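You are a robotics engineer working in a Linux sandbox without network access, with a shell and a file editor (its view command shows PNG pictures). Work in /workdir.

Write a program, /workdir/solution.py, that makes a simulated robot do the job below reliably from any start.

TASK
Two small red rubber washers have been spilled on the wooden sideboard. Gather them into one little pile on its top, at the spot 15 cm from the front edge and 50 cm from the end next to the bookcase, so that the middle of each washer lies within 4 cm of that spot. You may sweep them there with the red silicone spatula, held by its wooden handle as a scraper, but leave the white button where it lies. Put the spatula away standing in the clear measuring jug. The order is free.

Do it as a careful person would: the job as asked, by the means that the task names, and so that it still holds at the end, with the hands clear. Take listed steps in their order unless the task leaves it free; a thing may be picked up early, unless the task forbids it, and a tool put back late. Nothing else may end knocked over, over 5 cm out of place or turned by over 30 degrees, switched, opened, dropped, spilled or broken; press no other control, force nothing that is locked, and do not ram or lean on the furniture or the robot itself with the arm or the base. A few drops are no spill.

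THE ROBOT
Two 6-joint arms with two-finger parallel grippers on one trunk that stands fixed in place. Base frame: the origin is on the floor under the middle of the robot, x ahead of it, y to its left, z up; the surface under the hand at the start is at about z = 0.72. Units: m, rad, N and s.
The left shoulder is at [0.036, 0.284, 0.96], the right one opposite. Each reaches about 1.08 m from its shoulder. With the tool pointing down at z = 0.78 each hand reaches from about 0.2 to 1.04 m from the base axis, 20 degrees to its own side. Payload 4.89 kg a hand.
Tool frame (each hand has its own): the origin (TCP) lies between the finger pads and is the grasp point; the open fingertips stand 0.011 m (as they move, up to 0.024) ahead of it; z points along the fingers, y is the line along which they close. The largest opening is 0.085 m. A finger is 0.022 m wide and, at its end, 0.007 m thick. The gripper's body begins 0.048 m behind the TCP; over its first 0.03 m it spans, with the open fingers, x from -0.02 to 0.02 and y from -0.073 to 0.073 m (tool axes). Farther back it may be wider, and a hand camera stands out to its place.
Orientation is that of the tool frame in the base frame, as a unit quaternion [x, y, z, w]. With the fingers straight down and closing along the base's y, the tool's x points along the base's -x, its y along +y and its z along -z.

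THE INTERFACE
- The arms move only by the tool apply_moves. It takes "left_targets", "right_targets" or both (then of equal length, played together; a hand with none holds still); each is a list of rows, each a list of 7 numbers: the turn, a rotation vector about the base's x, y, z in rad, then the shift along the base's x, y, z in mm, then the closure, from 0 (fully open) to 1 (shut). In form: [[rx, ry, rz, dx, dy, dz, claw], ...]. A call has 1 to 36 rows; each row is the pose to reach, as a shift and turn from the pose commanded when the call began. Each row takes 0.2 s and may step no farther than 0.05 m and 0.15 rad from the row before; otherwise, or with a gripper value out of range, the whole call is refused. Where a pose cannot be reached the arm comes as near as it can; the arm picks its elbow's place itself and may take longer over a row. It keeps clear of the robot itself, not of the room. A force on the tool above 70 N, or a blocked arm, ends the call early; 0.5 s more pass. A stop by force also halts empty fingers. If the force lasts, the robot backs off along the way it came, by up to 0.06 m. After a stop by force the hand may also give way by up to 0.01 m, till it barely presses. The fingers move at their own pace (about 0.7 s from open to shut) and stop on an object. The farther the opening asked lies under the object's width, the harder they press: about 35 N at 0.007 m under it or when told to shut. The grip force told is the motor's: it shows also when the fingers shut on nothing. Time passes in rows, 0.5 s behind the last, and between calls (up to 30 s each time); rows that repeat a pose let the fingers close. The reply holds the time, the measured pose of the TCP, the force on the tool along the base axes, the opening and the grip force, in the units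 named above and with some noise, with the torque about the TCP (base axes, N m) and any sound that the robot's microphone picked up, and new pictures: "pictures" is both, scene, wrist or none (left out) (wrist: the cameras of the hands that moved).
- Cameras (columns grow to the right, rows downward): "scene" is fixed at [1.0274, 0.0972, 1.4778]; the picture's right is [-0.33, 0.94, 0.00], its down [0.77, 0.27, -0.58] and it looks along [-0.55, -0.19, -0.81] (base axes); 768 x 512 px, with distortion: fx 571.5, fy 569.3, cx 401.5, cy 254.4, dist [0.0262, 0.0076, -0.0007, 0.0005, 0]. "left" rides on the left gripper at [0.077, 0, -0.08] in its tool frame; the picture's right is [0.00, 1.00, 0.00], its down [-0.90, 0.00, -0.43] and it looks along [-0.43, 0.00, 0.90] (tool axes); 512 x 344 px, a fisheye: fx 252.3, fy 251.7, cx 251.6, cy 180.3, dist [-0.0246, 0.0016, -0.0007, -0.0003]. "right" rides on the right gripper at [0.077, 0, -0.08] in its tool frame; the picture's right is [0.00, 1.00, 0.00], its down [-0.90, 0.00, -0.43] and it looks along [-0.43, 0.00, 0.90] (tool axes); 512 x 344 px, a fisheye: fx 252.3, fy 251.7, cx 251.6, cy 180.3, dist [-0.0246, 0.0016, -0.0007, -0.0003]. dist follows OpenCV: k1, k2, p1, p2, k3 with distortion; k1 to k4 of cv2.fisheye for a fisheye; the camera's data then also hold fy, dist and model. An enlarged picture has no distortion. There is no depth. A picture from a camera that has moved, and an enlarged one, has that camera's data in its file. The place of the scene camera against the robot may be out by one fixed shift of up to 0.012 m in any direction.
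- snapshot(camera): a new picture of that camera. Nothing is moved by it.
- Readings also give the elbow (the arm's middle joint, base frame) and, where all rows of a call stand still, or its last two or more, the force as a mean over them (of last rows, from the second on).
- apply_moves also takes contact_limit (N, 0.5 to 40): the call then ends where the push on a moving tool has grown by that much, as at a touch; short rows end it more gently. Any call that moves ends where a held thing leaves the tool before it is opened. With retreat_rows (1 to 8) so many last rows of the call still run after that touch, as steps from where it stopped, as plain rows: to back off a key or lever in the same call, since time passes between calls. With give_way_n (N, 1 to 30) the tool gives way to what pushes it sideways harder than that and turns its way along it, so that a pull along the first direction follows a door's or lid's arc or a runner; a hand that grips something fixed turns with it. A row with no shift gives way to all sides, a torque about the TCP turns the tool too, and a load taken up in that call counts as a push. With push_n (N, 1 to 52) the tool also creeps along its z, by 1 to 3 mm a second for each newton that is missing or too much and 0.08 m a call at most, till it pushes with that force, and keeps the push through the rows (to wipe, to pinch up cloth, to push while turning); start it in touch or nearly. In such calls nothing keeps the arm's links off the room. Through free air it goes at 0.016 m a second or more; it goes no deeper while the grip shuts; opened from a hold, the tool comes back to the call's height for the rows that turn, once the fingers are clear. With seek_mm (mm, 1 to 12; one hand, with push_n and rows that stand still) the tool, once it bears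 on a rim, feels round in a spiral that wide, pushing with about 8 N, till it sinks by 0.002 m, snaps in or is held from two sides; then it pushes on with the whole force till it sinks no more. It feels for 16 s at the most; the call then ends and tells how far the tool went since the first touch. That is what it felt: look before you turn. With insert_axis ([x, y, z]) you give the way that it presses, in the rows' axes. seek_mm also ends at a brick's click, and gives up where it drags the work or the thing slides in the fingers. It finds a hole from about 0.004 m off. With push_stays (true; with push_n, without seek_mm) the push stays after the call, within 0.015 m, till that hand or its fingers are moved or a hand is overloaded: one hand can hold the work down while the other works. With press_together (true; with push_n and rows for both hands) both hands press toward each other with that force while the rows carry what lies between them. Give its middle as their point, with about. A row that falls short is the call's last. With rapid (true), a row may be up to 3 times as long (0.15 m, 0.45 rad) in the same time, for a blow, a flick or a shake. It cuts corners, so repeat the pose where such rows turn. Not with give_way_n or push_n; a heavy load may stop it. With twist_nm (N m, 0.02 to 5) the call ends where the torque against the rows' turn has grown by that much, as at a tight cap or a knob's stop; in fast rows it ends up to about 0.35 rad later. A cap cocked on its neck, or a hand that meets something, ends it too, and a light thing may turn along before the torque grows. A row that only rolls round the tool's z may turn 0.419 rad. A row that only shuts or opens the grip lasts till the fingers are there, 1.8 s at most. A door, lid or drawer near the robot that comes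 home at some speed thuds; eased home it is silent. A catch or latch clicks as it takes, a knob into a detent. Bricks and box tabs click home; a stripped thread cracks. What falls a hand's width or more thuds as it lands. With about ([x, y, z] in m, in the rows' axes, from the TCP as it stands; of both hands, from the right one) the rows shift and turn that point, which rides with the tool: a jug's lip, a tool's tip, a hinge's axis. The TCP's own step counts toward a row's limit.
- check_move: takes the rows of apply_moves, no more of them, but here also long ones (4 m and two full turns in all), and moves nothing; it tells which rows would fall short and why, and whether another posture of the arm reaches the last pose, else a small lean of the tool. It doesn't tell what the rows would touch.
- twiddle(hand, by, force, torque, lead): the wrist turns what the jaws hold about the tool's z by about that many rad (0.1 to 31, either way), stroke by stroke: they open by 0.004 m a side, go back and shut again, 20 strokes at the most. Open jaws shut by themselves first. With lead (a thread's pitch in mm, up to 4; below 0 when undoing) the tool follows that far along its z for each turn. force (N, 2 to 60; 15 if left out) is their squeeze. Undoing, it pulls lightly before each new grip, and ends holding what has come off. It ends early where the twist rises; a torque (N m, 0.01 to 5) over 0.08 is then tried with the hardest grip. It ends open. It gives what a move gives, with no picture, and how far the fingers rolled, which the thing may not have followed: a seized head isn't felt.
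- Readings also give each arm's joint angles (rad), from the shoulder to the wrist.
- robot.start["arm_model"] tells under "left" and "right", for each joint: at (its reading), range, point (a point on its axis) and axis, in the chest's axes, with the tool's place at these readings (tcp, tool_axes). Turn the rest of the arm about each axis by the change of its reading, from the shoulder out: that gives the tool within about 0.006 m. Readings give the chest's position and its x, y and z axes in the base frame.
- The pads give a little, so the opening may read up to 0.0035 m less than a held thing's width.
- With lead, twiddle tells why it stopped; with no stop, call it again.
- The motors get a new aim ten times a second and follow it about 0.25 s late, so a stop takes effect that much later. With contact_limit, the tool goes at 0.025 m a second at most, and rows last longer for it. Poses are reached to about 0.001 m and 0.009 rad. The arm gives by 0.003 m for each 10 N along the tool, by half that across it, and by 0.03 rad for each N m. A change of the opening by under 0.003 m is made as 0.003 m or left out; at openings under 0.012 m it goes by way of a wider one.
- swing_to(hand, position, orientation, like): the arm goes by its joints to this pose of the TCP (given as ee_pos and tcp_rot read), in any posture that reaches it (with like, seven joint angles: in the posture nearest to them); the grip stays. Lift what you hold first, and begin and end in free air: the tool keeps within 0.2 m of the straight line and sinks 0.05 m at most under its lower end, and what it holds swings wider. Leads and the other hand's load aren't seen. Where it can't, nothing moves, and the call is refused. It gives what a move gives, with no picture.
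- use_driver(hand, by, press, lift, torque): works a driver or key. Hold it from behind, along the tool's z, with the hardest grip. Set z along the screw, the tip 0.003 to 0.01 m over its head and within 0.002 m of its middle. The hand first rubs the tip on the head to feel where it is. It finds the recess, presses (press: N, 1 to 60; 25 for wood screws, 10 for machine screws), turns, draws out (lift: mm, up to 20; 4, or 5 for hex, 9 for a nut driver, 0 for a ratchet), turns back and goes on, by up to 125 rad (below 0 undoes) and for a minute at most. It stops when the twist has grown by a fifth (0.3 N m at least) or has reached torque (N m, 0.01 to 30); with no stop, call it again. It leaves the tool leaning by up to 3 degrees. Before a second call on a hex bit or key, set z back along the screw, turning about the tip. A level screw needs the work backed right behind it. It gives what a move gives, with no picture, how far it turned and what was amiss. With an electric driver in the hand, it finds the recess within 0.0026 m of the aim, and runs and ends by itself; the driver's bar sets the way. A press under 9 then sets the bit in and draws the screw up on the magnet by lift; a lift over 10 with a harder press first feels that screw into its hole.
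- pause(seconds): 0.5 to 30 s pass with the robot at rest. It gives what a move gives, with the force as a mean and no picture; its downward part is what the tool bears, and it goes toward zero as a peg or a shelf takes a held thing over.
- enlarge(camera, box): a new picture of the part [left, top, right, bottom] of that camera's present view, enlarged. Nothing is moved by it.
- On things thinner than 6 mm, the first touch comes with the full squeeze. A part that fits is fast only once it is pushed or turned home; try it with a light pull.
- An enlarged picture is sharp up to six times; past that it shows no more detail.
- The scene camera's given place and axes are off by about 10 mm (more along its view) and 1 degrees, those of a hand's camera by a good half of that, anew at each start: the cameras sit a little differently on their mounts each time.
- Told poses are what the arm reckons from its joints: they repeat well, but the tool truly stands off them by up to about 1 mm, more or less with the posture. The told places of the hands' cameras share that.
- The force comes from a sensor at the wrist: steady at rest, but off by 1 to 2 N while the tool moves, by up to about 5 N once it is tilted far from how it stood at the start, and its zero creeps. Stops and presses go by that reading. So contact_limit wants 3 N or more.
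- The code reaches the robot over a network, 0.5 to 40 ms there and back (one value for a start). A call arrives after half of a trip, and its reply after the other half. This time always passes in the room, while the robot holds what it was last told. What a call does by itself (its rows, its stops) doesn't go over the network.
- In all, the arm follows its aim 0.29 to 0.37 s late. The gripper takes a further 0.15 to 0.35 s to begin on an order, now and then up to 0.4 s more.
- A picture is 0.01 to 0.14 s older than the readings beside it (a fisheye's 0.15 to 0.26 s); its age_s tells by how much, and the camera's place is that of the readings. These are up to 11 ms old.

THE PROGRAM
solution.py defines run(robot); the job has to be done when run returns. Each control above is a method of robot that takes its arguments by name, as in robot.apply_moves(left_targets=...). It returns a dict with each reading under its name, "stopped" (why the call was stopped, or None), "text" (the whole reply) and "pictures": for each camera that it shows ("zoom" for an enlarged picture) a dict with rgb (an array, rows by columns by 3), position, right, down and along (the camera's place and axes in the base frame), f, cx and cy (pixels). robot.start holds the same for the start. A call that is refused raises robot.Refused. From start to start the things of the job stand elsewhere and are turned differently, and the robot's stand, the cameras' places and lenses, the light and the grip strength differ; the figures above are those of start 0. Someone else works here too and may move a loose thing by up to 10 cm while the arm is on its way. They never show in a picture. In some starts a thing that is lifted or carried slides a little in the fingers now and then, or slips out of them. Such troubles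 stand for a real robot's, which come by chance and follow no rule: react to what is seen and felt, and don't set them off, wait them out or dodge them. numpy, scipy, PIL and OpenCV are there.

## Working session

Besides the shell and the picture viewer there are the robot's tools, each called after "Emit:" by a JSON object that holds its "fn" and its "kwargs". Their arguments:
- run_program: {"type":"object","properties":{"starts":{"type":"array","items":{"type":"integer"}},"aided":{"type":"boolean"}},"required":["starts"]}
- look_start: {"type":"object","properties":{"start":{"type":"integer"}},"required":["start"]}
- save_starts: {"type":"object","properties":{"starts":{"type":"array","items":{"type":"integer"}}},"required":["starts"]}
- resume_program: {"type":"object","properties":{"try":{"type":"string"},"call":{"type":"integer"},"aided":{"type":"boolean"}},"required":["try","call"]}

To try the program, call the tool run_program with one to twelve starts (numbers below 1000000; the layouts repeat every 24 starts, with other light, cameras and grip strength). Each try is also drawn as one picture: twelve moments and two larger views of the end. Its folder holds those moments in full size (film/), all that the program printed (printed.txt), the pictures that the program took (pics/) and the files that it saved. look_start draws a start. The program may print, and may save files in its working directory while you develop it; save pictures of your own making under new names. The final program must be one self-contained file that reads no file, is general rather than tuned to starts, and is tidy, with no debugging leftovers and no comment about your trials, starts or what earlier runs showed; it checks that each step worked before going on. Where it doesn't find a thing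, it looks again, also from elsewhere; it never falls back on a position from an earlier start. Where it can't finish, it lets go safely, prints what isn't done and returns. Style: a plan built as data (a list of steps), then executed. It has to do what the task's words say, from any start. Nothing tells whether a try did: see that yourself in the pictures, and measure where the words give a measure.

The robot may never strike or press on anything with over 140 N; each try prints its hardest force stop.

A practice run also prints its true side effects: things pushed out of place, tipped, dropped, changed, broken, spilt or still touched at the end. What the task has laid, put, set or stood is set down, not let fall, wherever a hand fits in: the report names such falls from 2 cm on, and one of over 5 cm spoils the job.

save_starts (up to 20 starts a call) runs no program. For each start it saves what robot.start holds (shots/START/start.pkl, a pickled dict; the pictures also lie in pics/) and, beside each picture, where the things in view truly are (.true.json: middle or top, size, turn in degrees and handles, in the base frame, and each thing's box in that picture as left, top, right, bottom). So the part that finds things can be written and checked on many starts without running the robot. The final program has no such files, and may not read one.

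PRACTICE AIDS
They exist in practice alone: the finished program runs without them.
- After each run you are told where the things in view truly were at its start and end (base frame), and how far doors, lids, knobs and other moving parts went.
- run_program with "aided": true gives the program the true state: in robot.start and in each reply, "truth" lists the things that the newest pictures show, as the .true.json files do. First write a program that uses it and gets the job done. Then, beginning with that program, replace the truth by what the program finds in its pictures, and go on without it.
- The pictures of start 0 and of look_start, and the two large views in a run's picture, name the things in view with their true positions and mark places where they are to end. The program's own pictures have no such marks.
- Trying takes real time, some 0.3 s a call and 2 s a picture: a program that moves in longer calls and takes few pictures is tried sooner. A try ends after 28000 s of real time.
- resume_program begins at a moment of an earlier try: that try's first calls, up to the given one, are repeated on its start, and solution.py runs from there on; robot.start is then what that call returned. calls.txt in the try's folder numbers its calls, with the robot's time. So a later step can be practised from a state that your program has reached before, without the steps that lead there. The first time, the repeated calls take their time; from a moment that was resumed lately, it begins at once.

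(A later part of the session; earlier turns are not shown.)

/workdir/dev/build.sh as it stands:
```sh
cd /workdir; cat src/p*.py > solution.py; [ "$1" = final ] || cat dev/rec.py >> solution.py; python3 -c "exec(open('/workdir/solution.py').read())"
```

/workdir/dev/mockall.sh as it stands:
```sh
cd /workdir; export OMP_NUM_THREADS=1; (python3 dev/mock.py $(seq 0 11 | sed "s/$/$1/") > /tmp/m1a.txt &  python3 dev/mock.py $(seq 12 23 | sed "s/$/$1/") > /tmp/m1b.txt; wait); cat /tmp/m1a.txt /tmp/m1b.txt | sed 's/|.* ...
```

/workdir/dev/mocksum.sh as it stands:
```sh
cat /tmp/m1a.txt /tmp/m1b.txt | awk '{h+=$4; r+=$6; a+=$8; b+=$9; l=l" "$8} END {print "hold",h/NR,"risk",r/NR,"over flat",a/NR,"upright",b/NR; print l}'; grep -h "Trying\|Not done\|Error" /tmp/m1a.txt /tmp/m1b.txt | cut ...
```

```bash
cd /workdir && export OMP_NUM_THREADS=1 && awk 'length>120{print FILENAME": "FNR}' src/p*.py; timeout 560 sh dev/mockall.sh >/dev/null; sh dev/mocksum.sh; cp -r src src_v17 && sh dev/build.sh final && cp solution.py /tmp/final_v17.py; diff /tmp/final_v16.py solution.py
```

```text
hold 157.542 risk 0.929167 over flat 0.483333 upright 1.85417
 1.0 1.4 0.0 0.0 0.4 0.0 0.4 0.4 0.0 0.0 0.0 0.0 0.0 0.0 2.8 0.0 2.8 1.0 0.4 0.0 0.6 0.0 0.0 0.4
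1156a1157,1162
>     def _behind_spatula(self, view, place):
>         """Whether the held spatula covers this place in the view, so that the red there is its blade."""
>         sight = place + np.arange(0, 0.4, 0.002)[:, None] * unit(view.position - place)
>         return any(spatula_distance(sight, hand.pose @ hand.hold).min() < -0.004
>                    for hand in self.hands if hand.hold is not None)
> 
1159c1165,1166
<         reds = [(view, place) for view in views for place in find_discs(view, room.board, RED)]
---
>         reds = [(view, place) for view in views for place in find_discs(view, room.board, RED)
>                 if not self._behind_spatula(view, place)]
```

Emit:
{"fn": "run_program", "kwargs": {"starts": [241,252,253,254,255,256,257,258,259,260,261,262]}}

```text
start 241: the program ran to its end; ended at 221 s after 128 calls; force stops 0; side effects: none; picture: runs/050_start241/film.png
truly, at the start (base frame, m): tap washer middle [0.53, -0.251, 0.722], turned 99.0 degrees; teak sideboard top top [0.971, 0.019, 0.72], turned -135.0 degrees; tap washer middle [0.633, -0.163, 0.722], turned 151.0 degrees; silicone spatula middle [0.784, -0.199, 0.726], turned -150.0 degrees; water jug top [0.769, 0.006, 0.724], turned -125.0 degrees; metronome rod middle [0.486, -0.373, 0.855], turned to 0.0 degrees (shut -32.0, open 32.0); metronome middle [0.53, -0.417, 0.825], turned -135.0 degrees; metronome catch middle [0.481, -0.368, 0.782], slid to 0.0 (shut 0.0, open 0.04); coat button middle [0.645, -0.416, 0.722], turned 45.0 degrees; measuring jug middle [0.761, -0.006, 0.792], turned -125.0 degrees; metronome key middle [0.476, -0.471, 0.75], turned to 0.0 degrees (shut 0.0, open 360.0); top teak sideboard drawer middle [0.551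, -0.306, 0.597], slid to 0.0 (shut 0.0, open 0.338)
truly, at the end (base frame, m): tap washer middle [0.694, -0.153, 0.722], turned 99.0 degrees; teak sideboard top top [0.971, 0.019, 0.72], turned -135.0 degrees; tap washer middle [0.718, -0.142, 0.722], turned 136.0 degrees; silicone spatula middle [0.734, -0.014, 0.843], turned 29.0 degrees; water jug top [0.769, 0.006, 0.724], turned -125.0 degrees; book middle [0.338, -0.687, 1.216], turned -135.0 degrees
truly, parts that move: metronome rod turns from -32 (shut) to 32 (open) degrees: 0 at the start, 0 to 0 on the way, 0 at the end; metronome catch slides from 0 (shut) to 40 (open) mm: 0 at the start, 0 to 0 on the way, 0 at the end; metronome key turns from 0 (shut) to 360 (open) degrees: 0 at the start, 0 to 0 on the way, 0 at the end; top teak sideboard drawer slides from 0 (shut) to 338 (open) mm: 0 at the start, 0 to 0 on the way, 0 at the end; record player tone arm turns from 0 (shut) to 44 (open) degrees: 0 at the start, 0 to 0 on the way, 0 at the end; middle teak sideboard drawer slides from 0 (shut) to 338 (open) mm: 0 at the start, 0 to 0 on the way, 0 at the end
Done: the washers lie at the spot
Done: the spatula stands in the jug
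Done: the hands are clear

start 252: the program ran to its end; ended at 274 s after 158 calls; force stops 0; side effects: none; picture: runs/050_start252/film.png
truly, at the start (base frame, m): tap washer middle [0.621, -0.168, 0.722], turned -54.0 degrees; teak sideboard top top [0.971, 0.019, 0.72], turned -135.0 degrees; tap washer middle [0.786, -0.009, 0.722], turned 31.0 degrees; silicone spatula middle [0.799, 0.102, 0.726], turned -130.0 degrees; metronome rod middle [0.486, -0.373, 0.855], turned to 0.0 degrees (shut -32.0, open 32.0); metronome middle [0.53, -0.417, 0.825], turned -135.0 degrees; coat button middle [0.699, -0.362, 0.722], turned 45.0 degrees; metronome catch middle [0.481, -0.368, 0.782], slid to 0.0 (shut 0.0, open 0.04); top teak sideboard drawer middle [0.551, -0.306, 0.597], slid to 0.0 (shut 0.0, open 0.338); measuring jug middle [0.928, -0.117, 0.792], turned -127.0 degrees
truly, at the end (base frame, m): tap washer middle [0.704, -0.152, 0.722], turned -69.0 degrees; teak sideboard top top [0.971, 0.019, 0.72], turned -135.0 degrees; tap washer middle [0.707, -0.124, 0.722], turned 38.0 degrees; silicone spatula middle [0.899, -0.116, 0.843], turned 14.0 degrees; book middle [0.338, -0.687, 1.216], turned -135.0 degrees
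truly, parts that move: metronome rod turns from -32 (shut) to 32 (open) degrees: 0 at the start, 0 to 0 on the way, 0 at the end; metronome catch slides from 0 (shut) to 40 (open) mm: 0 at the start, 0 to 0 on the way, 0 at the end; top teak sideboard drawer slides from 0 (shut) to 338 (open) mm: 0 at the start, 0 to 0 on the way, 0 at the end; record player tone arm turns from 0 (shut) to 44 (open) degrees: 0 at the start, 0 to 0 on the way, 0 at the end; right teak sideboard door turns from 0 (shut) to 108 (open) degrees: 0 at the start, 0 to 0 on the way, 0 at the end; middle teak sideboard drawer slides from 0 (shut) to 338 (open) mm: 0 at the start, 0 to 0 on the way, 0 at the end; metronome key turns from 0 (shut) to 360 (open) degrees: 0 at the start, 0 to 0 on the way, 0 at the end
Trying to take the spatula by its handle: the spatula slipped out of the fingers.
Done: the washers lie at the spot
Done: the spatula stands in the jug
Done: the hands are clear

start 253: the program ran to its end; ended at 309 s after 198 calls; force stops 0; side effects: none; picture: runs/050_start253/film.png
truly, at the start (base frame, m): tap washer middle [0.353, -0.402, 0.722], turned 130.0 degrees; teak sideboard top top [0.971, 0.019, 0.72], turned -135.0 degrees; tap washer middle [0.628, -0.13, 0.722], turned 93.0 degrees; silicone spatula middle [0.732, -0.073, 0.726], turned -45.0 degrees; water jug top [0.938, 0.104, 0.724], turned -115.0 degrees; metronome rod middle [0.486, -0.373, 0.855], turned to 0.0 degrees (shut -32.0, open 32.0); metronome middle [0.53, -0.417, 0.825], turned -135.0 degrees; metronome catch middle [0.481, -0.368, 0.782], slid to 0.0 (shut 0.0, open 0.04); coat button middle [0.665, -0.395, 0.722], turned 45.0 degrees; metronome key middle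 [0.476, -0.471, 0.75], turned to 0.0 degrees (shut 0.0, open 360.0); measuring jug middle [0.931, 0.091, 0.792], turned -115.0 degrees; top teak sideboard drawer middle [0.551, -0.306, 0.597], slid to 0.0 (shut 0.0, open 0.338)
truly, at the end (base frame, m): tap washer middle [0.691, -0.144, 0.722], turned 149.0 degrees; teak sideboard top top [0.971, 0.019, 0.72], turned -135.0 degrees; tap washer middle [0.717, -0.136, 0.722], turned 97.0 degrees; silicone spatula middle [0.9, 0.09, 0.843], turned 25.0 degrees; book middle [0.338, -0.687, 1.216], turned -135.0 degrees
truly, parts that move: metronome rod turns from -32 (shut) to 32 (open) degrees: 0 at the start, 0 to 0 on the way, 0 at the end; metronome catch slides from 0 (shut) to 40 (open) mm: 0 at the start, 0 to 0 on the way, 0 at the end; metronome key turns from 0 (shut) to 360 (open) degrees: 0 at the start, 0 to 0 on the way, 0 at the end; top teak sideboard drawer slides from 0 (shut) to 338 (open) mm: 0 at the start, 0 to 0 on the way, 0 at the end; record player tone arm turns from 0 (shut) to 44 (open) degrees: 0 at the start, 0 to 0 on the way, 0 at the end; right teak sideboard door turns from 0 (shut) to 108 (open) degrees: 0 at the start, 0 to 0 on the way, 0 at the end; middle teak sideboard drawer slides from 0 (shut) to 338 (open) mm: 0 at the start, 0 to 0 on the way, 0 at the end
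Done: the washers lie at the spot
Done: the spatula stands in the jug
Done: the hands are clear

start 254: the program ran to its end; ended at 360 s after 217 calls; force stops 0; side effects: none; picture: runs/050_start254/film.png
truly, at the start (base frame, m): tap washer middle [0.503, -0.272, 0.722], turned -38.0 degrees; teak sideboard top top [0.971, 0.019, 0.72], turned -135.0 degrees; tap washer middle [0.786, -0.013, 0.722], turned 21.0 degrees; silicone spatula middle [0.912, 0.007, 0.726], turned 135.0 degrees; water jug top [0.919, 0.186, 0.724], turned 52.0 degrees; metronome rod middle [0.486, -0.373, 0.855], turned to 0.0 degrees (shut -32.0, open 32.0); metronome catch middle [0.481, -0.368, 0.782], slid to 0.0 (shut 0.0, open 0.04); metronome middle [0.53, -0.417, 0.825], turned -135.0 degrees; metronome key middle [0.476, -0.471, 0.75], turned to 0.0 degrees (shut 0.0, open 360.0); coat button middle [0.771, -0.29, 0.722], turned 45.0 degrees; top teak sideboard drawer middle [0.551, -0.306, 0.597], slid to 0.0 (shut 0.0, open 0.338)
truly, at the end (base frame, m): tap washer middle [0.694, -0.133, 0.722], turned -31.0 degrees; teak sideboard top top [0.971, 0.019, 0.72], turned -135.0 degrees; tap washer middle [0.724, -0.128, 0.722], turned 20.0 degrees; silicone spatula middle [0.88, 0.167, 0.844], turned 30.0 degrees; book middle [0.338, -0.687, 1.216], turned -135.0 degrees
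truly, parts that move: metronome rod turns from -32 (shut) to 32 (open) degrees: 0 at the start, 0 to 0 on the way, 0 at the end; metronome catch slides from 0 (shut) to 40 (open) mm: 0 at the start, 0 to 0 on the way, 0 at the end; metronome key turns from 0 (shut) to 360 (open) degrees: 0 at the start, 0 to 0 on the way, 0 at the end; top teak sideboard drawer slides from 0 (shut) to 338 (open) mm: 0 at the start, 0 to 0 on the way, 0 at the end; record player tone arm turns from 0 (shut) to 44 (open) degrees: 0 at the start, 0 to 0 on the way, 0 at the end; right teak sideboard door turns from 0 (shut) to 108 (open) degrees: 0 at the start, 0 to 0 on the way, 0 at the end; middle teak sideboard drawer slides from 0 (shut) to 338 (open) mm: 0 at the start, 0 to 0 on the way, 0 at the end
Trying to sweep the washers together at the spot: the spatula slipped out of the fingers.
Trying to sweep the washers together at the spot: the spatula slipped out of the fingers.
Done: the washers lie at the spot
Done: the spatula stands in the jug
Done: the hands are clear

start 255: the program ran to its end; ended at 383 s after 233 calls; force stops 0; side effects: none; picture: runs/050_start255/film.png
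truly, at the start (base frame, m): tap washer middle [0.558, -0.193, 0.722], turned -141.0 degrees; teak sideboard top top [0.935, -0.016, 0.72], turned -135.0 degrees; tap washer middle [0.809, 0.058, 0.722], turned 106.0 degrees; silicone spatula middle [0.739, -0.08, 0.726], turned -44.0 degrees; metronome rod middle [0.451, -0.409, 0.855], turned to 0.0 degrees (shut -32.0, open 32.0); metronome middle [0.495, -0.453, 0.825], turned -135.0 degrees; metronome catch middle [0.445, -0.403, 0.782], slid to 0.0 (shut 0.0, open 0.04); coat button middle [0.688, -0.373, 0.722], turned 45.0 degrees; top teak sideboard drawer middle [0.516, -0.342, 0.597], slid to 0.0 (shut 0.0, open 0.338)
truly, at the end (base frame, m): tap washer middle [0.665, -0.191, 0.722], turned -149.0 degrees; teak sideboard top top [0.935, -0.016, 0.72], turned -135.0 degrees; tap washer middle [0.682, -0.158, 0.722], turned 112.0 degrees; silicone spatula middle [0.971, 0.038, 0.841], turned -70.0 degrees
truly, parts that move: metronome rod turns from -32 (shut) to 32 (open) degrees: 0 at the start, 0 to 0 on the way, 0 at the end; metronome catch slides from 0 (shut) to 40 (open) mm: 0 at the start, 0 to 0 on the way, 0 at the end; top teak sideboard drawer slides from 0 (shut) to 338 (open) mm: 0 at the start, 0 to 0 on the way, 0 at the end; record player tone arm turns from 0 (shut) to 44 (open) degrees: 0 at the start, 0 to 0 on the way, 0 at the end; right teak sideboard door turns from 0 (shut) to 108 (open) degrees: 0 at the start, 0 to 0 on the way, 0 at the end; metronome key turns from 0 (shut) to 360 (open) degrees: 0 at the start, 0 to 0 on the way, 0 at the end; middle teak sideboard drawer slides from 0 (shut) to 338 (open) mm: 0 at the start, 0 to 0 on the way, 0 at the end
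Trying to take the spatula by its handle: the spatula slipped out of the fingers.
Trying to sweep the washers together at the spot: the blade did not find the top where it should be.
Done: the washers lie at the spot
Done: the spatula stands in the jug
Done: the hands are clear

start 256: the program ran to its end; ended at 188 s after 102 calls; force stops 0; side effects: none; picture: runs/050_start256/film.png
truly, at the start (base frame, m): tap washer middle [0.554, -0.24, 0.722], turned -114.0 degrees; teak sideboard top top [0.936, -0.016, 0.72], turned -135.0 degrees; tap washer middle [0.62, -0.145, 0.722], turned 108.0 degrees; silicone spatula middle [0.76, -0.145, 0.726], turned 135.0 degrees; water jug top [0.828, -0.04, 0.724], turned -28.0 degrees; metronome rod middle [0.451, -0.409, 0.855], turned to -0.0 degrees (shut -32.0, open 32.0); metronome middle [0.495, -0.453, 0.825], turned -135.0 degrees; metronome catch middle [0.445, -0.403, 0.782], slid to 0.0 (shut 0.0, open 0.04); metronome key middle [0.441, -0.506, 0.75], turned to 0.0 degrees (shut 0.0, open 360.0); coat button middle [0.619, -0.442, 0.722], turned 45.0 degrees; top teak sideboard drawer middle [0.516, -0.341, 0.597], slid to 0.0 (shut 0.0, open 0.338); measuring jug middle [0.841, -0.047, 0.792], turned -28.0 degrees
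truly, at the end (base frame, m): tap washer middle [0.665, -0.195, 0.722], turned -130.0 degrees; teak sideboard top top [0.936, -0.016, 0.72], turned -135.0 degrees; tap washer middle [0.662, -0.163, 0.722], turned 110.0 degrees; silicone spatula middle [0.792, -0.058, 0.844], turned 28.0 degrees
truly, parts that move: metronome rod turns from -32 (shut) to 32 (open) degrees: -0 at the start, -0 to -0 on the way, -0 at the end; metronome catch slides from 0 (shut) to 40 (open) mm: 0 at the start, 0 to 0 on the way, 0 at the end; metronome key turns from 0 (shut) to 360 (open) degrees: 0 at the start, 0 to 0 on the way, 0 at the end; top teak sideboard drawer slides from 0 (shut) to 338 (open) mm: 0 at the start, 0 to 0 on the way, 0 at the end; record player tone arm turns from 0 (shut) to 44 (open) degrees: 0 at the start, 0 to 0 on the way, 0 at the end; right teak sideboard door turns from 0 (shut) to 108 (open) degrees: 0 at the start, 0 to 0 on the way, 0 at the end
Done: the washers lie at the spot
Done: the spatula stands in the jug
Done: the hands are clear

start 257: the program ran to its end; ended at 399 s after 235 calls; force stops 0; side effects: none; picture: runs/050_start257/film.png
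truly, at the start (base frame, m): tap washer middle [0.533, -0.233, 0.722], turned -46.0 degrees; teak sideboard top top [0.971, 0.019, 0.72], turned -135.0 degrees; tap washer middle [0.701, -0.054, 0.722], turned 162.0 degrees; silicone spatula middle [0.769, -0.014, 0.726], turned 132.0 degrees; water jug top [1.009, 0.058, 0.724], turned -152.0 degrees; metronome rod middle [0.486, -0.373, 0.855], turned to 0.0 degrees (shut -32.0, open 32.0); metronome middle [0.53, -0.417, 0.825], turned -135.0 degrees; coat button middle [0.704, -0.357, 0.722], turned 45.0 degrees; metronome catch middle [0.481, -0.368, 0.782], slid to 0.0 (shut 0.0, open 0.04); top teak sideboard drawer middle [0.551, -0.306, 0.597], slid to 0.0 (shut 0.0, open 0.338)
truly, at the end (base frame, m): tap washer middle [0.691, -0.141, 0.722], turned -23.0 degrees; teak sideboard top top [0.971, 0.019, 0.72], turned -135.0 degrees; tap washer middle [0.722, -0.133, 0.722], turned 161.0 degrees; silicone spatula middle [0.969, 0.064, 0.844], turned -5.0 degrees; book middle [0.338, -0.687, 1.216], turned -135.0 degrees
truly, parts that move: metronome rod turns from -32 (shut) to 32 (open) degrees: 0 at the start, 0 to 0 on the way, 0 at the end; metronome catch slides from 0 (shut) to 40 (open) mm: 0 at the start, 0 to 0 on the way, 0 at the end; top teak sideboard drawer slides from 0 (shut) to 338 (open) mm: 0 at the start, 0 to 0 on the way, 0 at the end; record player tone arm turns from 0 (shut) to 44 (open) degrees: 0 at the start, 0 to 0 on the way, 0 at the end; metronome key turns from 0 (shut) to 360 (open) degrees: 0 at the start, 0 to 0 on the way, 0 at the end; right teak sideboard door turns from 0 (shut) to 108 (open) degrees: 0 at the start, 0 to 0 on the way, 0 at the end; middle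 teak sideboard drawer slides from 0 (shut) to 338 (open) mm: 0 at the start, 0 to 0 on the way, 0 at the end
Trying to take the spatula by its handle: the spatula slipped out of the fingers.
Trying to sweep the washers together at the spot: the spatula slipped out of the fingers.
Done: the washers lie at the spot
Done: the spatula stands in the jug
Done: the hands are clear

start 258: the program ran to its end; ended at 304 s after 176 calls; force stops 0; side effects: none; picture: runs/050_start258/film.png
truly, at the start (base frame, m): tap washer middle [0.568, -0.188, 0.722], turned 7.0 degrees; teak sideboard top top [1.006, 0.054, 0.72], turned -135.0 degrees; tap washer middle [0.778, 0.035, 0.722], turned 139.0 degrees; silicone spatula middle [0.935, -0.012, 0.726], turned -147.0 degrees; water jug top [1.062, 0.242, 0.724], turned 144.0 degrees; metronome rod middle [0.522, -0.338, 0.855], turned to 0.0 degrees (shut -32.0, open 32.0); metronome middle [0.566, -0.382, 0.825], turned -135.0 degrees; metronome catch middle [0.516, -0.332, 0.782], slid to 0.0 (shut 0.0, open 0.04); coat button middle [0.831, -0.23, 0.722], turned 45.0 degrees; top teak sideboard drawer middle [0.587, -0.271, 0.597], slid to 0.0 (shut 0.0, open 0.338); measuring jug middle [1.05, 0.25, 0.792], turned 144.0 degrees
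truly, at the end (base frame, m): tap washer middle [0.73, -0.111, 0.722], turned 23.0 degrees; teak sideboard top top [1.006, 0.054, 0.72], turned -135.0 degrees; tap washer middle [0.757, -0.095, 0.722], turned 147.0 degrees; silicone spatula middle [1.024, 0.228, 0.844], turned 21.0 degrees; book middle [0.374, -0.651, 1.216], turned -135.0 degrees; book middle [0.364, -0.675, 1.215], turned -135.0 degrees; book middle [0.346, -0.685, 1.219], turned -135.0 degrees
truly, parts that move: metronome rod turns from -32 (shut) to 32 (open) degrees: 0 at the start, 0 to 0 on the way, 0 at the end; metronome catch slides from 0 (shut) to 40 (open) mm: 0 at the start, 0 to 0 on the way, 0 at the end; top teak sideboard drawer slides from 0 (shut) to 338 (open) mm: 0 at the start, 0 to 0 on the way, 0 at the end; record player tone arm turns from 0 (shut) to 44 (open) degrees: 0 at the start, 0 to 0 on the way, 0 at the end; metronome key turns from 0 (shut) to 360 (open) degrees: 0 at the start, 0 to 0 on the way, 0 at the end; right teak sideboard door turns from 0 (shut) to 108 (open) degrees: 0 at the start, 0 to 0 on the way, 0 at the end; middle teak sideboard drawer slides from 0 (shut) to 338 (open) mm: 0 at the start, 0 to 0 on the way, 0 at the end
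Trying to sweep the washers together at the spot: the spatula slipped out of the fingers.
Done: the washers lie at the spot
Done: the spatula stands in the jug
Done: the hands are clear

start 259: the program ran to its end; ended at 285 s after 168 calls; force stops 0; side effects: none; picture: runs/050_start259/film.png
truly, at the start (base frame, m): tap washer middle [0.522, -0.236, 0.722], turned -63.0 degrees; teak sideboard top top [1.006, 0.054, 0.72], turned -135.0 degrees; tap washer middle [0.765, 0.004, 0.722], turned 67.0 degrees; silicone spatula middle [0.94, 0.139, 0.726], turned -56.0 degrees; water jug top [1.066, 0.242, 0.724], turned -16.0 degrees; metronome rod middle [0.522, -0.338, 0.855], turned to 0.0 degrees (shut -32.0, open 32.0); metronome middle [0.566, -0.382, 0.825], turned -135.0 degrees; metronome catch middle [0.516, -0.332, 0.782], slid to 0.0 (shut 0.0, open 0.04); coat button middle [0.826, -0.235, 0.722], turned 45.0 degrees; metronome key middle [0.512, -0.436, 0.75], turned to 0.0 degrees (shut 0.0, open 360.0); top teak sideboard drawer middle [0.587, -0.271, 0.597], slid to 0.0 (shut 0.0, open 0.338)
truly, at the end (base frame, m): tap washer middle [0.729, -0.118, 0.722], turned -78.0 degrees; teak sideboard top top [1.006, 0.054, 0.72], turned -135.0 degrees; tap washer middle [0.759, -0.097, 0.722], turned 78.0 degrees; silicone spatula middle [1.026, 0.228, 0.845], turned 18.0 degrees; book middle [0.374, -0.651, 1.216], turned -135.0 degrees; book middle [0.364, -0.675, 1.215], turned -135.0 degrees; book middle [0.346, -0.685, 1.219], turned -135.0 degrees
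truly, parts that move: metronome rod turns from -32 (shut) to 32 (open) degrees: 0 at the start, 0 to 0 on the way, 0 at the end; metronome catch slides from 0 (shut) to 40 (open) mm: 0 at the start, 0 to 0 on the way, 0 at the end; metronome key turns from 0 (shut) to 360 (open) degrees: 0 at the start, 0 to 0 on the way, 0 at the end; top teak sideboard drawer slides from 0 (shut) to 338 (open) mm: 0 at the start, 0 to 0 on the way, 0 at the end; record player tone arm turns from 0 (shut) to 44 (open) degrees: 0 at the start, 0 to 0 on the way, 0 at the end; right teak sideboard door turns from 0 (shut) to 108 (open) degrees: 0 at the start, 0 to 0 on the way, 0 at the end
Done: the washers lie at the spot
Done: the spatula stands in the jug
Done: the hands are clear

start 260: the program ran to its end; ended at 249 s after 135 calls; force stops 0; side effects: none; picture: runs/050_start260/film.png
truly, at the start (base frame, m): tap washer middle [0.505, -0.274, 0.722], turned -39.0 degrees; teak sideboard top top [0.971, 0.019, 0.72], turned -135.0 degrees; tap washer middle [0.683, -0.085, 0.722], turned -67.0 degrees; silicone spatula middle [0.782, -0.201, 0.726], turned -131.0 degrees; water jug top [1.049, 0.21, 0.724], turned 154.0 degrees; metronome rod middle [0.486, -0.373, 0.855], turned to 0.0 degrees (shut -32.0, open 32.0); metronome middle [0.53, -0.417, 0.825], turned -135.0 degrees; metronome catch middle [0.481, -0.368, 0.782], slid to 0.0 (shut 0.0, open 0.04); coat button middle [0.651, -0.409, 0.722], turned 45.0 degrees; metronome key middle [0.476, -0.471, 0.75], turned to 0.0 degrees (shut 0.0, open 360.0); top teak sideboard drawer middle [0.551, -0.306, 0.597], slid to 0.0 (shut 0.0, open 0.338)
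truly, at the end (base frame, m): tap washer middle [0.698, -0.15, 0.722], turned -34.0 degrees; teak sideboard top top [0.971, 0.019, 0.72], turned -135.0 degrees; tap washer middle [0.721, -0.128, 0.722], turned -56.0 degrees; silicone spatula middle [1.011, 0.198, 0.842], turned 16.0 degrees; water jug top [1.049, 0.21, 0.724], turned 154.0 degrees; book middle [0.338, -0.687, 1.216], turned -135.0 degrees
truly, parts that move: metronome rod turns from -32 (shut) to 32 (open) degrees: 0 at the start, 0 to 0 on the way, 0 at the end; metronome catch slides from 0 (shut) to 40 (open) mm: 0 at the start, 0 to 0 on the way, 0 at the end; metronome key turns from 0 (shut) to 360 (open) degrees: 0 at the start, 0 to 0 on the way, 0 at the end; top teak sideboard drawer slides from 0 (shut) to 338 (open) mm: 0 at the start, 0 to 0 on the way, 0 at the end; record player tone arm turns from 0 (shut) to 44 (open) degrees: 0 at the start, 0 to 0 on the way, 0 at the end; middle teak sideboard drawer slides from 0 (shut) to 338 (open) mm: 0 at the start, 0 to 0 on the way, 0 at the end; record player platter turns from 0 (shut) to 360 (open) degrees: 0 at the start, 0 to 0 on the way, 0 at the end
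Done: the washers lie at the spot
Done: the spatula stands in the jug
Done: the hands are clear

start 261: the program ran to its end; ended at 233 s after 145 calls; force stops 0; side effects: none; picture: runs/050_start261/film.png
truly, at the start (base frame, m): tap washer middle [0.536, 0.202, 0.722], turned 153.0 degrees; teak sideboard top top [0.673, 0.7, 0.72], turned -90.0 degrees; tap washer middle [0.554, 0.301, 0.722], turned 145.0 degrees; silicone spatula middle [0.536, 0.579, 0.726], turned -139.0 degrees; water jug top [0.796, 0.743, 0.724], turned -64.0 degrees; metronome rod middle [0.608, 0.08, 0.855], turned to 0.0 degrees (shut -32.0, open 32.0); metronome catch middle [0.6, 0.08, 0.782], slid to 0.0 (shut 0.0, open 0.04); metronome middle [0.67, 0.08, 0.825], turned -90.0 degrees; metronome key middle [0.67, 0.004, 0.75], turned to 0.0 degrees (shut 0.0, open 360.0); coat button middle [0.75, 0.209, 0.722], turned 90.0 degrees; top teak sideboard drawer middle [0.606, 0.173, 0.597], slid to 0.0 (shut 0.0, open 0.338)
truly, at the end (base frame, m): tap washer middle [0.595, 0.387, 0.722], turned 159.0 degrees; teak sideboard top top [0.673, 0.7, 0.72], turned -90.0 degrees; tap washer middle [0.608, 0.408, 0.722], turned 140.0 degrees; silicone spatula middle [0.789, 0.704, 0.843], turned 84.0 degrees; water jug top [0.796, 0.743, 0.724], turned -64.0 degrees; book middle [0.725, -0.246, 1.216], turned -90.0 degrees; book middle [0.729, -0.29, 1.219], turned -90.0 degrees; book middle [0.735, -0.269, 1.215], turned -90.0 degrees; book middle [0.732, -0.218, 1.221], turned -90.0 degrees; book middle [0.729, -0.346, 1.208], turned -90.0 degrees; book middle [0.734, -0.314, 1.21], turned -90.0 degrees; book middle [0.728, -0.38, 1.218], turned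 -90.0 degrees; book middle [0.731, -0.406, 1.21], turned -90.0 degrees; book middle [0.728, -0.43, 1.212], turned -90.0 degrees; book middle [0.728, -0.478, 1.215], turned -90.0 degrees; book middle [0.73, -0.505, 1.209], turned -90.0 degrees
truly, parts that move: metronome rod turns from -32 (shut) to 32 (open) degrees: 0 at the start, 0 to 0 on the way, 0 at the end; metronome catch slides from 0 (shut) to 40 (open) mm: 0 at the start, 0 to 0 on the way, 0 at the end; metronome key turns from 0 (shut) to 360 (open) degrees: 0 at the start, 0 to 0 on the way, 0 at the end; top teak sideboard drawer slides from 0 (shut) to 338 (open) mm: 0 at the start, 0 to 0 on the way, 0 at the end; right teak sideboard door turns from 0 (shut) to 108 (open) degrees: 0 at the start, 0 to 0 on the way, 0 at the end
Done: the washers lie at the spot
Done: the spatula stands in the jug
Done: the hands are clear

start 262: the program ran to its end; ended at 364 s after 218 calls; force stops 0; side effects: none; picture: runs/050_start262/film.png
truly, at the start (base frame, m): tap washer middle [0.347, -0.456, 0.722], turned 109.0 degrees; teak sideboard top top [0.971, 0.019, 0.72], turned -135.0 degrees; tap washer middle [0.626, -0.15, 0.722], turned -26.0 degrees; silicone spatula middle [0.851, -0.178, 0.726], turned 81.0 degrees; water jug top [1.024, 0.044, 0.724], turned -118.0 degrees; metronome rod middle [0.486, -0.373, 0.855], turned to 0.0 degrees (shut -32.0, open 32.0); metronome middle [0.53, -0.417, 0.825], turned -135.0 degrees; metronome catch middle [0.481, -0.368, 0.782], slid to 0.0 (shut 0.0, open 0.04); coat button middle [0.691, -0.369, 0.722], turned 45.0 degrees; metronome key middle [0.476, -0.471, 0.75], turned to 0.0 degrees (shut 0.0, open 360.0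); measuring jug middle [1.017, 0.031, 0.792], turned -118.0 degrees
truly, at the end (base frame, m): tap washer middle [0.686, -0.145, 0.722], turned 157.0 degrees; teak sideboard top top [0.971, 0.019, 0.72], turned -135.0 degrees; tap washer middle [0.71, -0.138, 0.722], turned -22.0 degrees; silicone spatula middle [0.985, 0.062, 0.846], turned -21.0 degrees; book middle [0.338, -0.687, 1.216], turned -135.0 degrees
truly, parts that move: metronome rod turns from -32 (shut) to 32 (open) degrees: 0 at the start, 0 to 0 on the way, 0 at the end; metronome catch slides from 0 (shut) to 40 (open) mm: 0 at the start, 0 to 0 on the way, 0 at the end; metronome key turns from 0 (shut) to 360 (open) degrees: 0 at the start, 0 to 0 on the way, 0 at the end; record player tone arm turns from 0 (shut) to 44 (open) degrees: 0 at the start, 0 to 0 on the way, 0 at the end; top teak sideboard drawer slides from 0 (shut) to 338 (open) mm: 0 at the start, 0 to 0 on the way, 0 at the end; right teak sideboard door turns from 0 (shut) to 108 (open) degrees: 0 at the start, 0 to 0 on the way, 0 at the end; middle teak sideboard drawer slides from 0 (shut) to 338 (open) mm: 0 at the start, 0 to 0 on the way, 0 at the end
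Done: the washers lie at the spot
Done: the spatula stands in the jug
Done: the hands are clear
```

```bash
cd /workdir && cmp solution.py /tmp/final_v17.py && cmp solution.py runs/050_start262/solution.py && echo "solution.py = tested v17"
python3 - <<'E'
import numpy as np
from PIL import Image, ImageDraw
A,B,C,D=(.707,-.141),(.742,-.106),(.671,-.176),(.600,.400)
R={241:(A,(.694,-.153),(.718,-.142)),252:(A,(.704,-.152),(.707,-.124)),253:(A,(.691,-.144),(.717,-.136)),254:(A,(.694,-.133),(.724,-.128)),
255:(C,(.665,-.191),(.682,-.158)),256:(C,(.665,-.195),(.662,-.163)),257:(A,(.691,-.141),(.722,-.133)),258:(B,(.73,-.111),(.757,-.095)),
259:(B,(.729,-.118),(.759,-.097)),260:(A,(.698,-.15),(.721,-.128)),261:(D,(.595,.387),(.608,.408)),262:(A,(.686,-.145),(.71,-.138))}
M=Image.new('RGB',(4*420,3*280))
for i,(k,(g,a,b)) in enumerate(R.items()):
    t=open(f'runs/050_start{k}/printed.txt').read()
    print(k,'mm from spot',[round(1000*np.linalg.norm(np.subtract(p,g))) for p in (a,b)],'slips',t.count('slipped'))
    im=Image.open(f'runs/050_start{k}/film.png').convert('RGB').crop((20,600,620,1000)).resize((420,280),Image.LANCZOS)
    ImageDraw.Draw(im).text((4,4),str(k),fill='white'); M.paste(im,(420*(i%4),280*(i//4)))
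M.save('/tmp/ends.png')
E
sed -n 1,13p solution.py; grep -n -i "truth\|open(\|pickle\|TODO\|debug\|trial run\|imwrite\|\.save" solution.py; grep -n "#" solution.py | grep -v -- "-----" | cut -c1-130; grep -c "print(" solution.py
```

```text
solution.py = tested v17
241 mm from spot [18, 11] slips 0
252 mm from spot [11, 17] slips 1
253 mm from spot [16, 11] slips 0
254 mm from spot [15, 21] slips 2
255 mm from spot [16, 21] slips 1
256 mm from spot [20, 16] slips 0
257 mm from spot [16, 17] slips 2
258 mm from spot [13, 19] slips 1
259 mm from spot [18, 19] slips 0
260 mm from spot [13, 19] slips 0
261 mm from spot [14, 11] slips 0
262 mm from spot [21, 4] slips 0
"""Sweep two washers into a pile on the sideboard and stand the spatula in the measuring jug.

The hand cameras survey the top and are calibrated on what lies there. The spatula is laid with
its handle over the front edge, taken by the left hand, and used in short guarded pushes with a
look after each. Then it is leaned into the jug. Units are m, rad and N. Places on the sideboard
are (u, v, h): from the end by the bookcase, from the front edge, and above the top.
"""
import contextlib
import functools
import itertools
from collections import Counter, namedtuple

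import cv2
25:# The task and the room.
32:# Shapes of the things. The spatula's frame has its origin at the middle of the blade's tip,
33:# x out of the blade's face and z from the handle toward the tip.
40:# The middle of the finger pads in the tool frame, with the fingers nearly shut.
300:# Weights on the logarithms of red, green and blue; none but LIGHT depends on the brightness.
1239:# Places for the left hand over the top, as u, v and the angle by which its camera looks toward the end.
1289:# To sweep, the left hand pinches the handle near its end, nearly in line with it. The fingers get
1290:# round the handle like that where it stands out over the front edge.
1464:# The blade skims just over the top with its tip trailing a little, so that it rides up rather than
1465:# digs in where a washer sticks. A stroke's style is the blade's tilt, the face that pushes, and how
1466:# far behind the washer and to its side the blade comes down.
1764:        except Exception as setback:  # whatever went wrong, the spatula still has to be put away
2
```

View /tmp/ends.png

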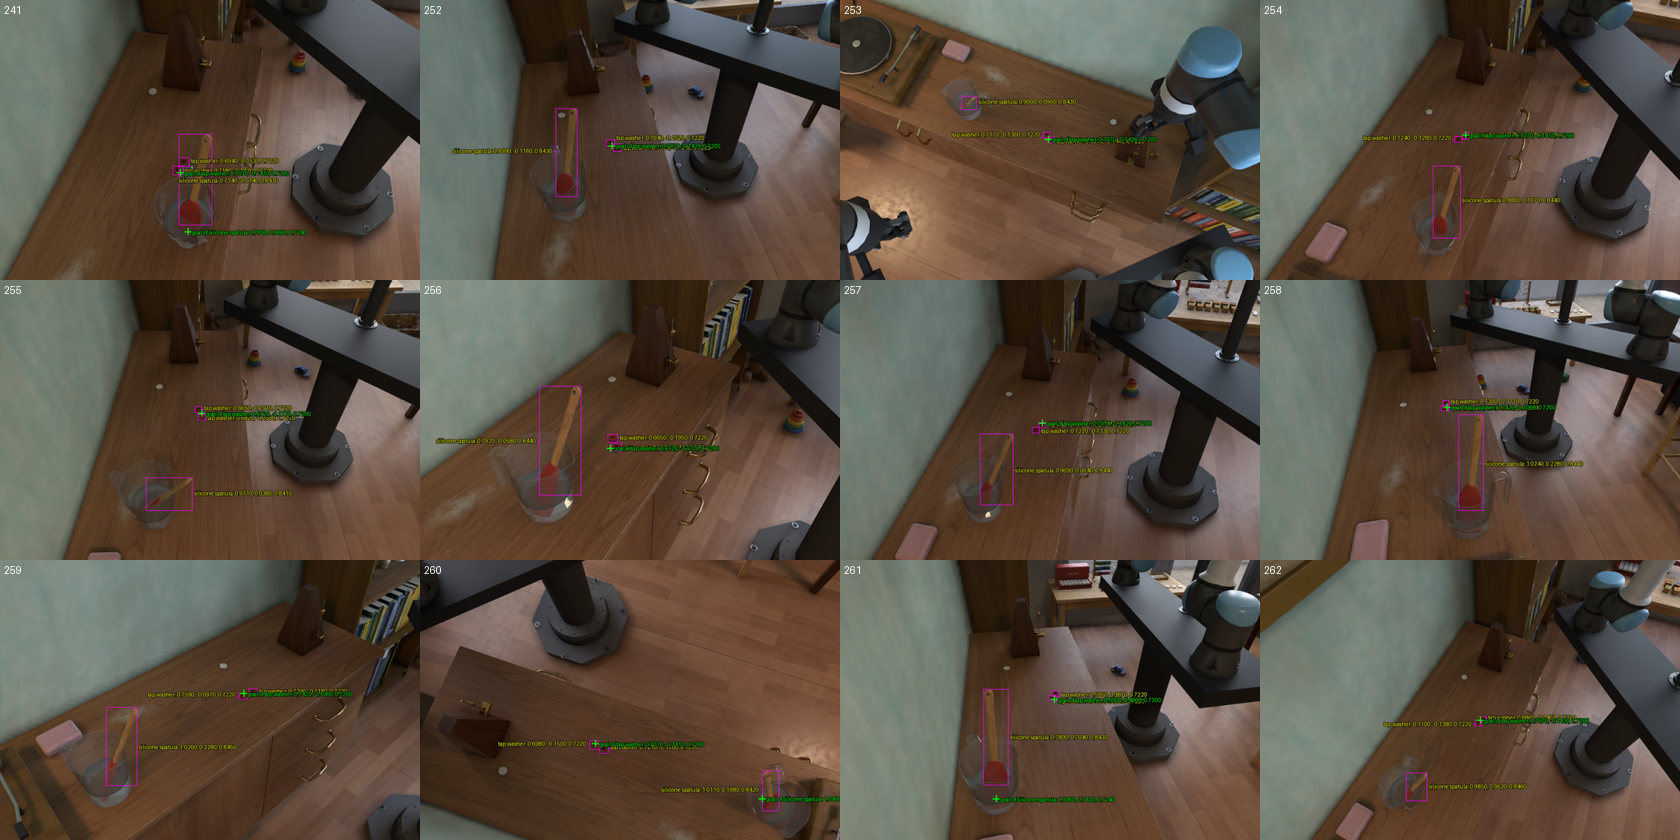

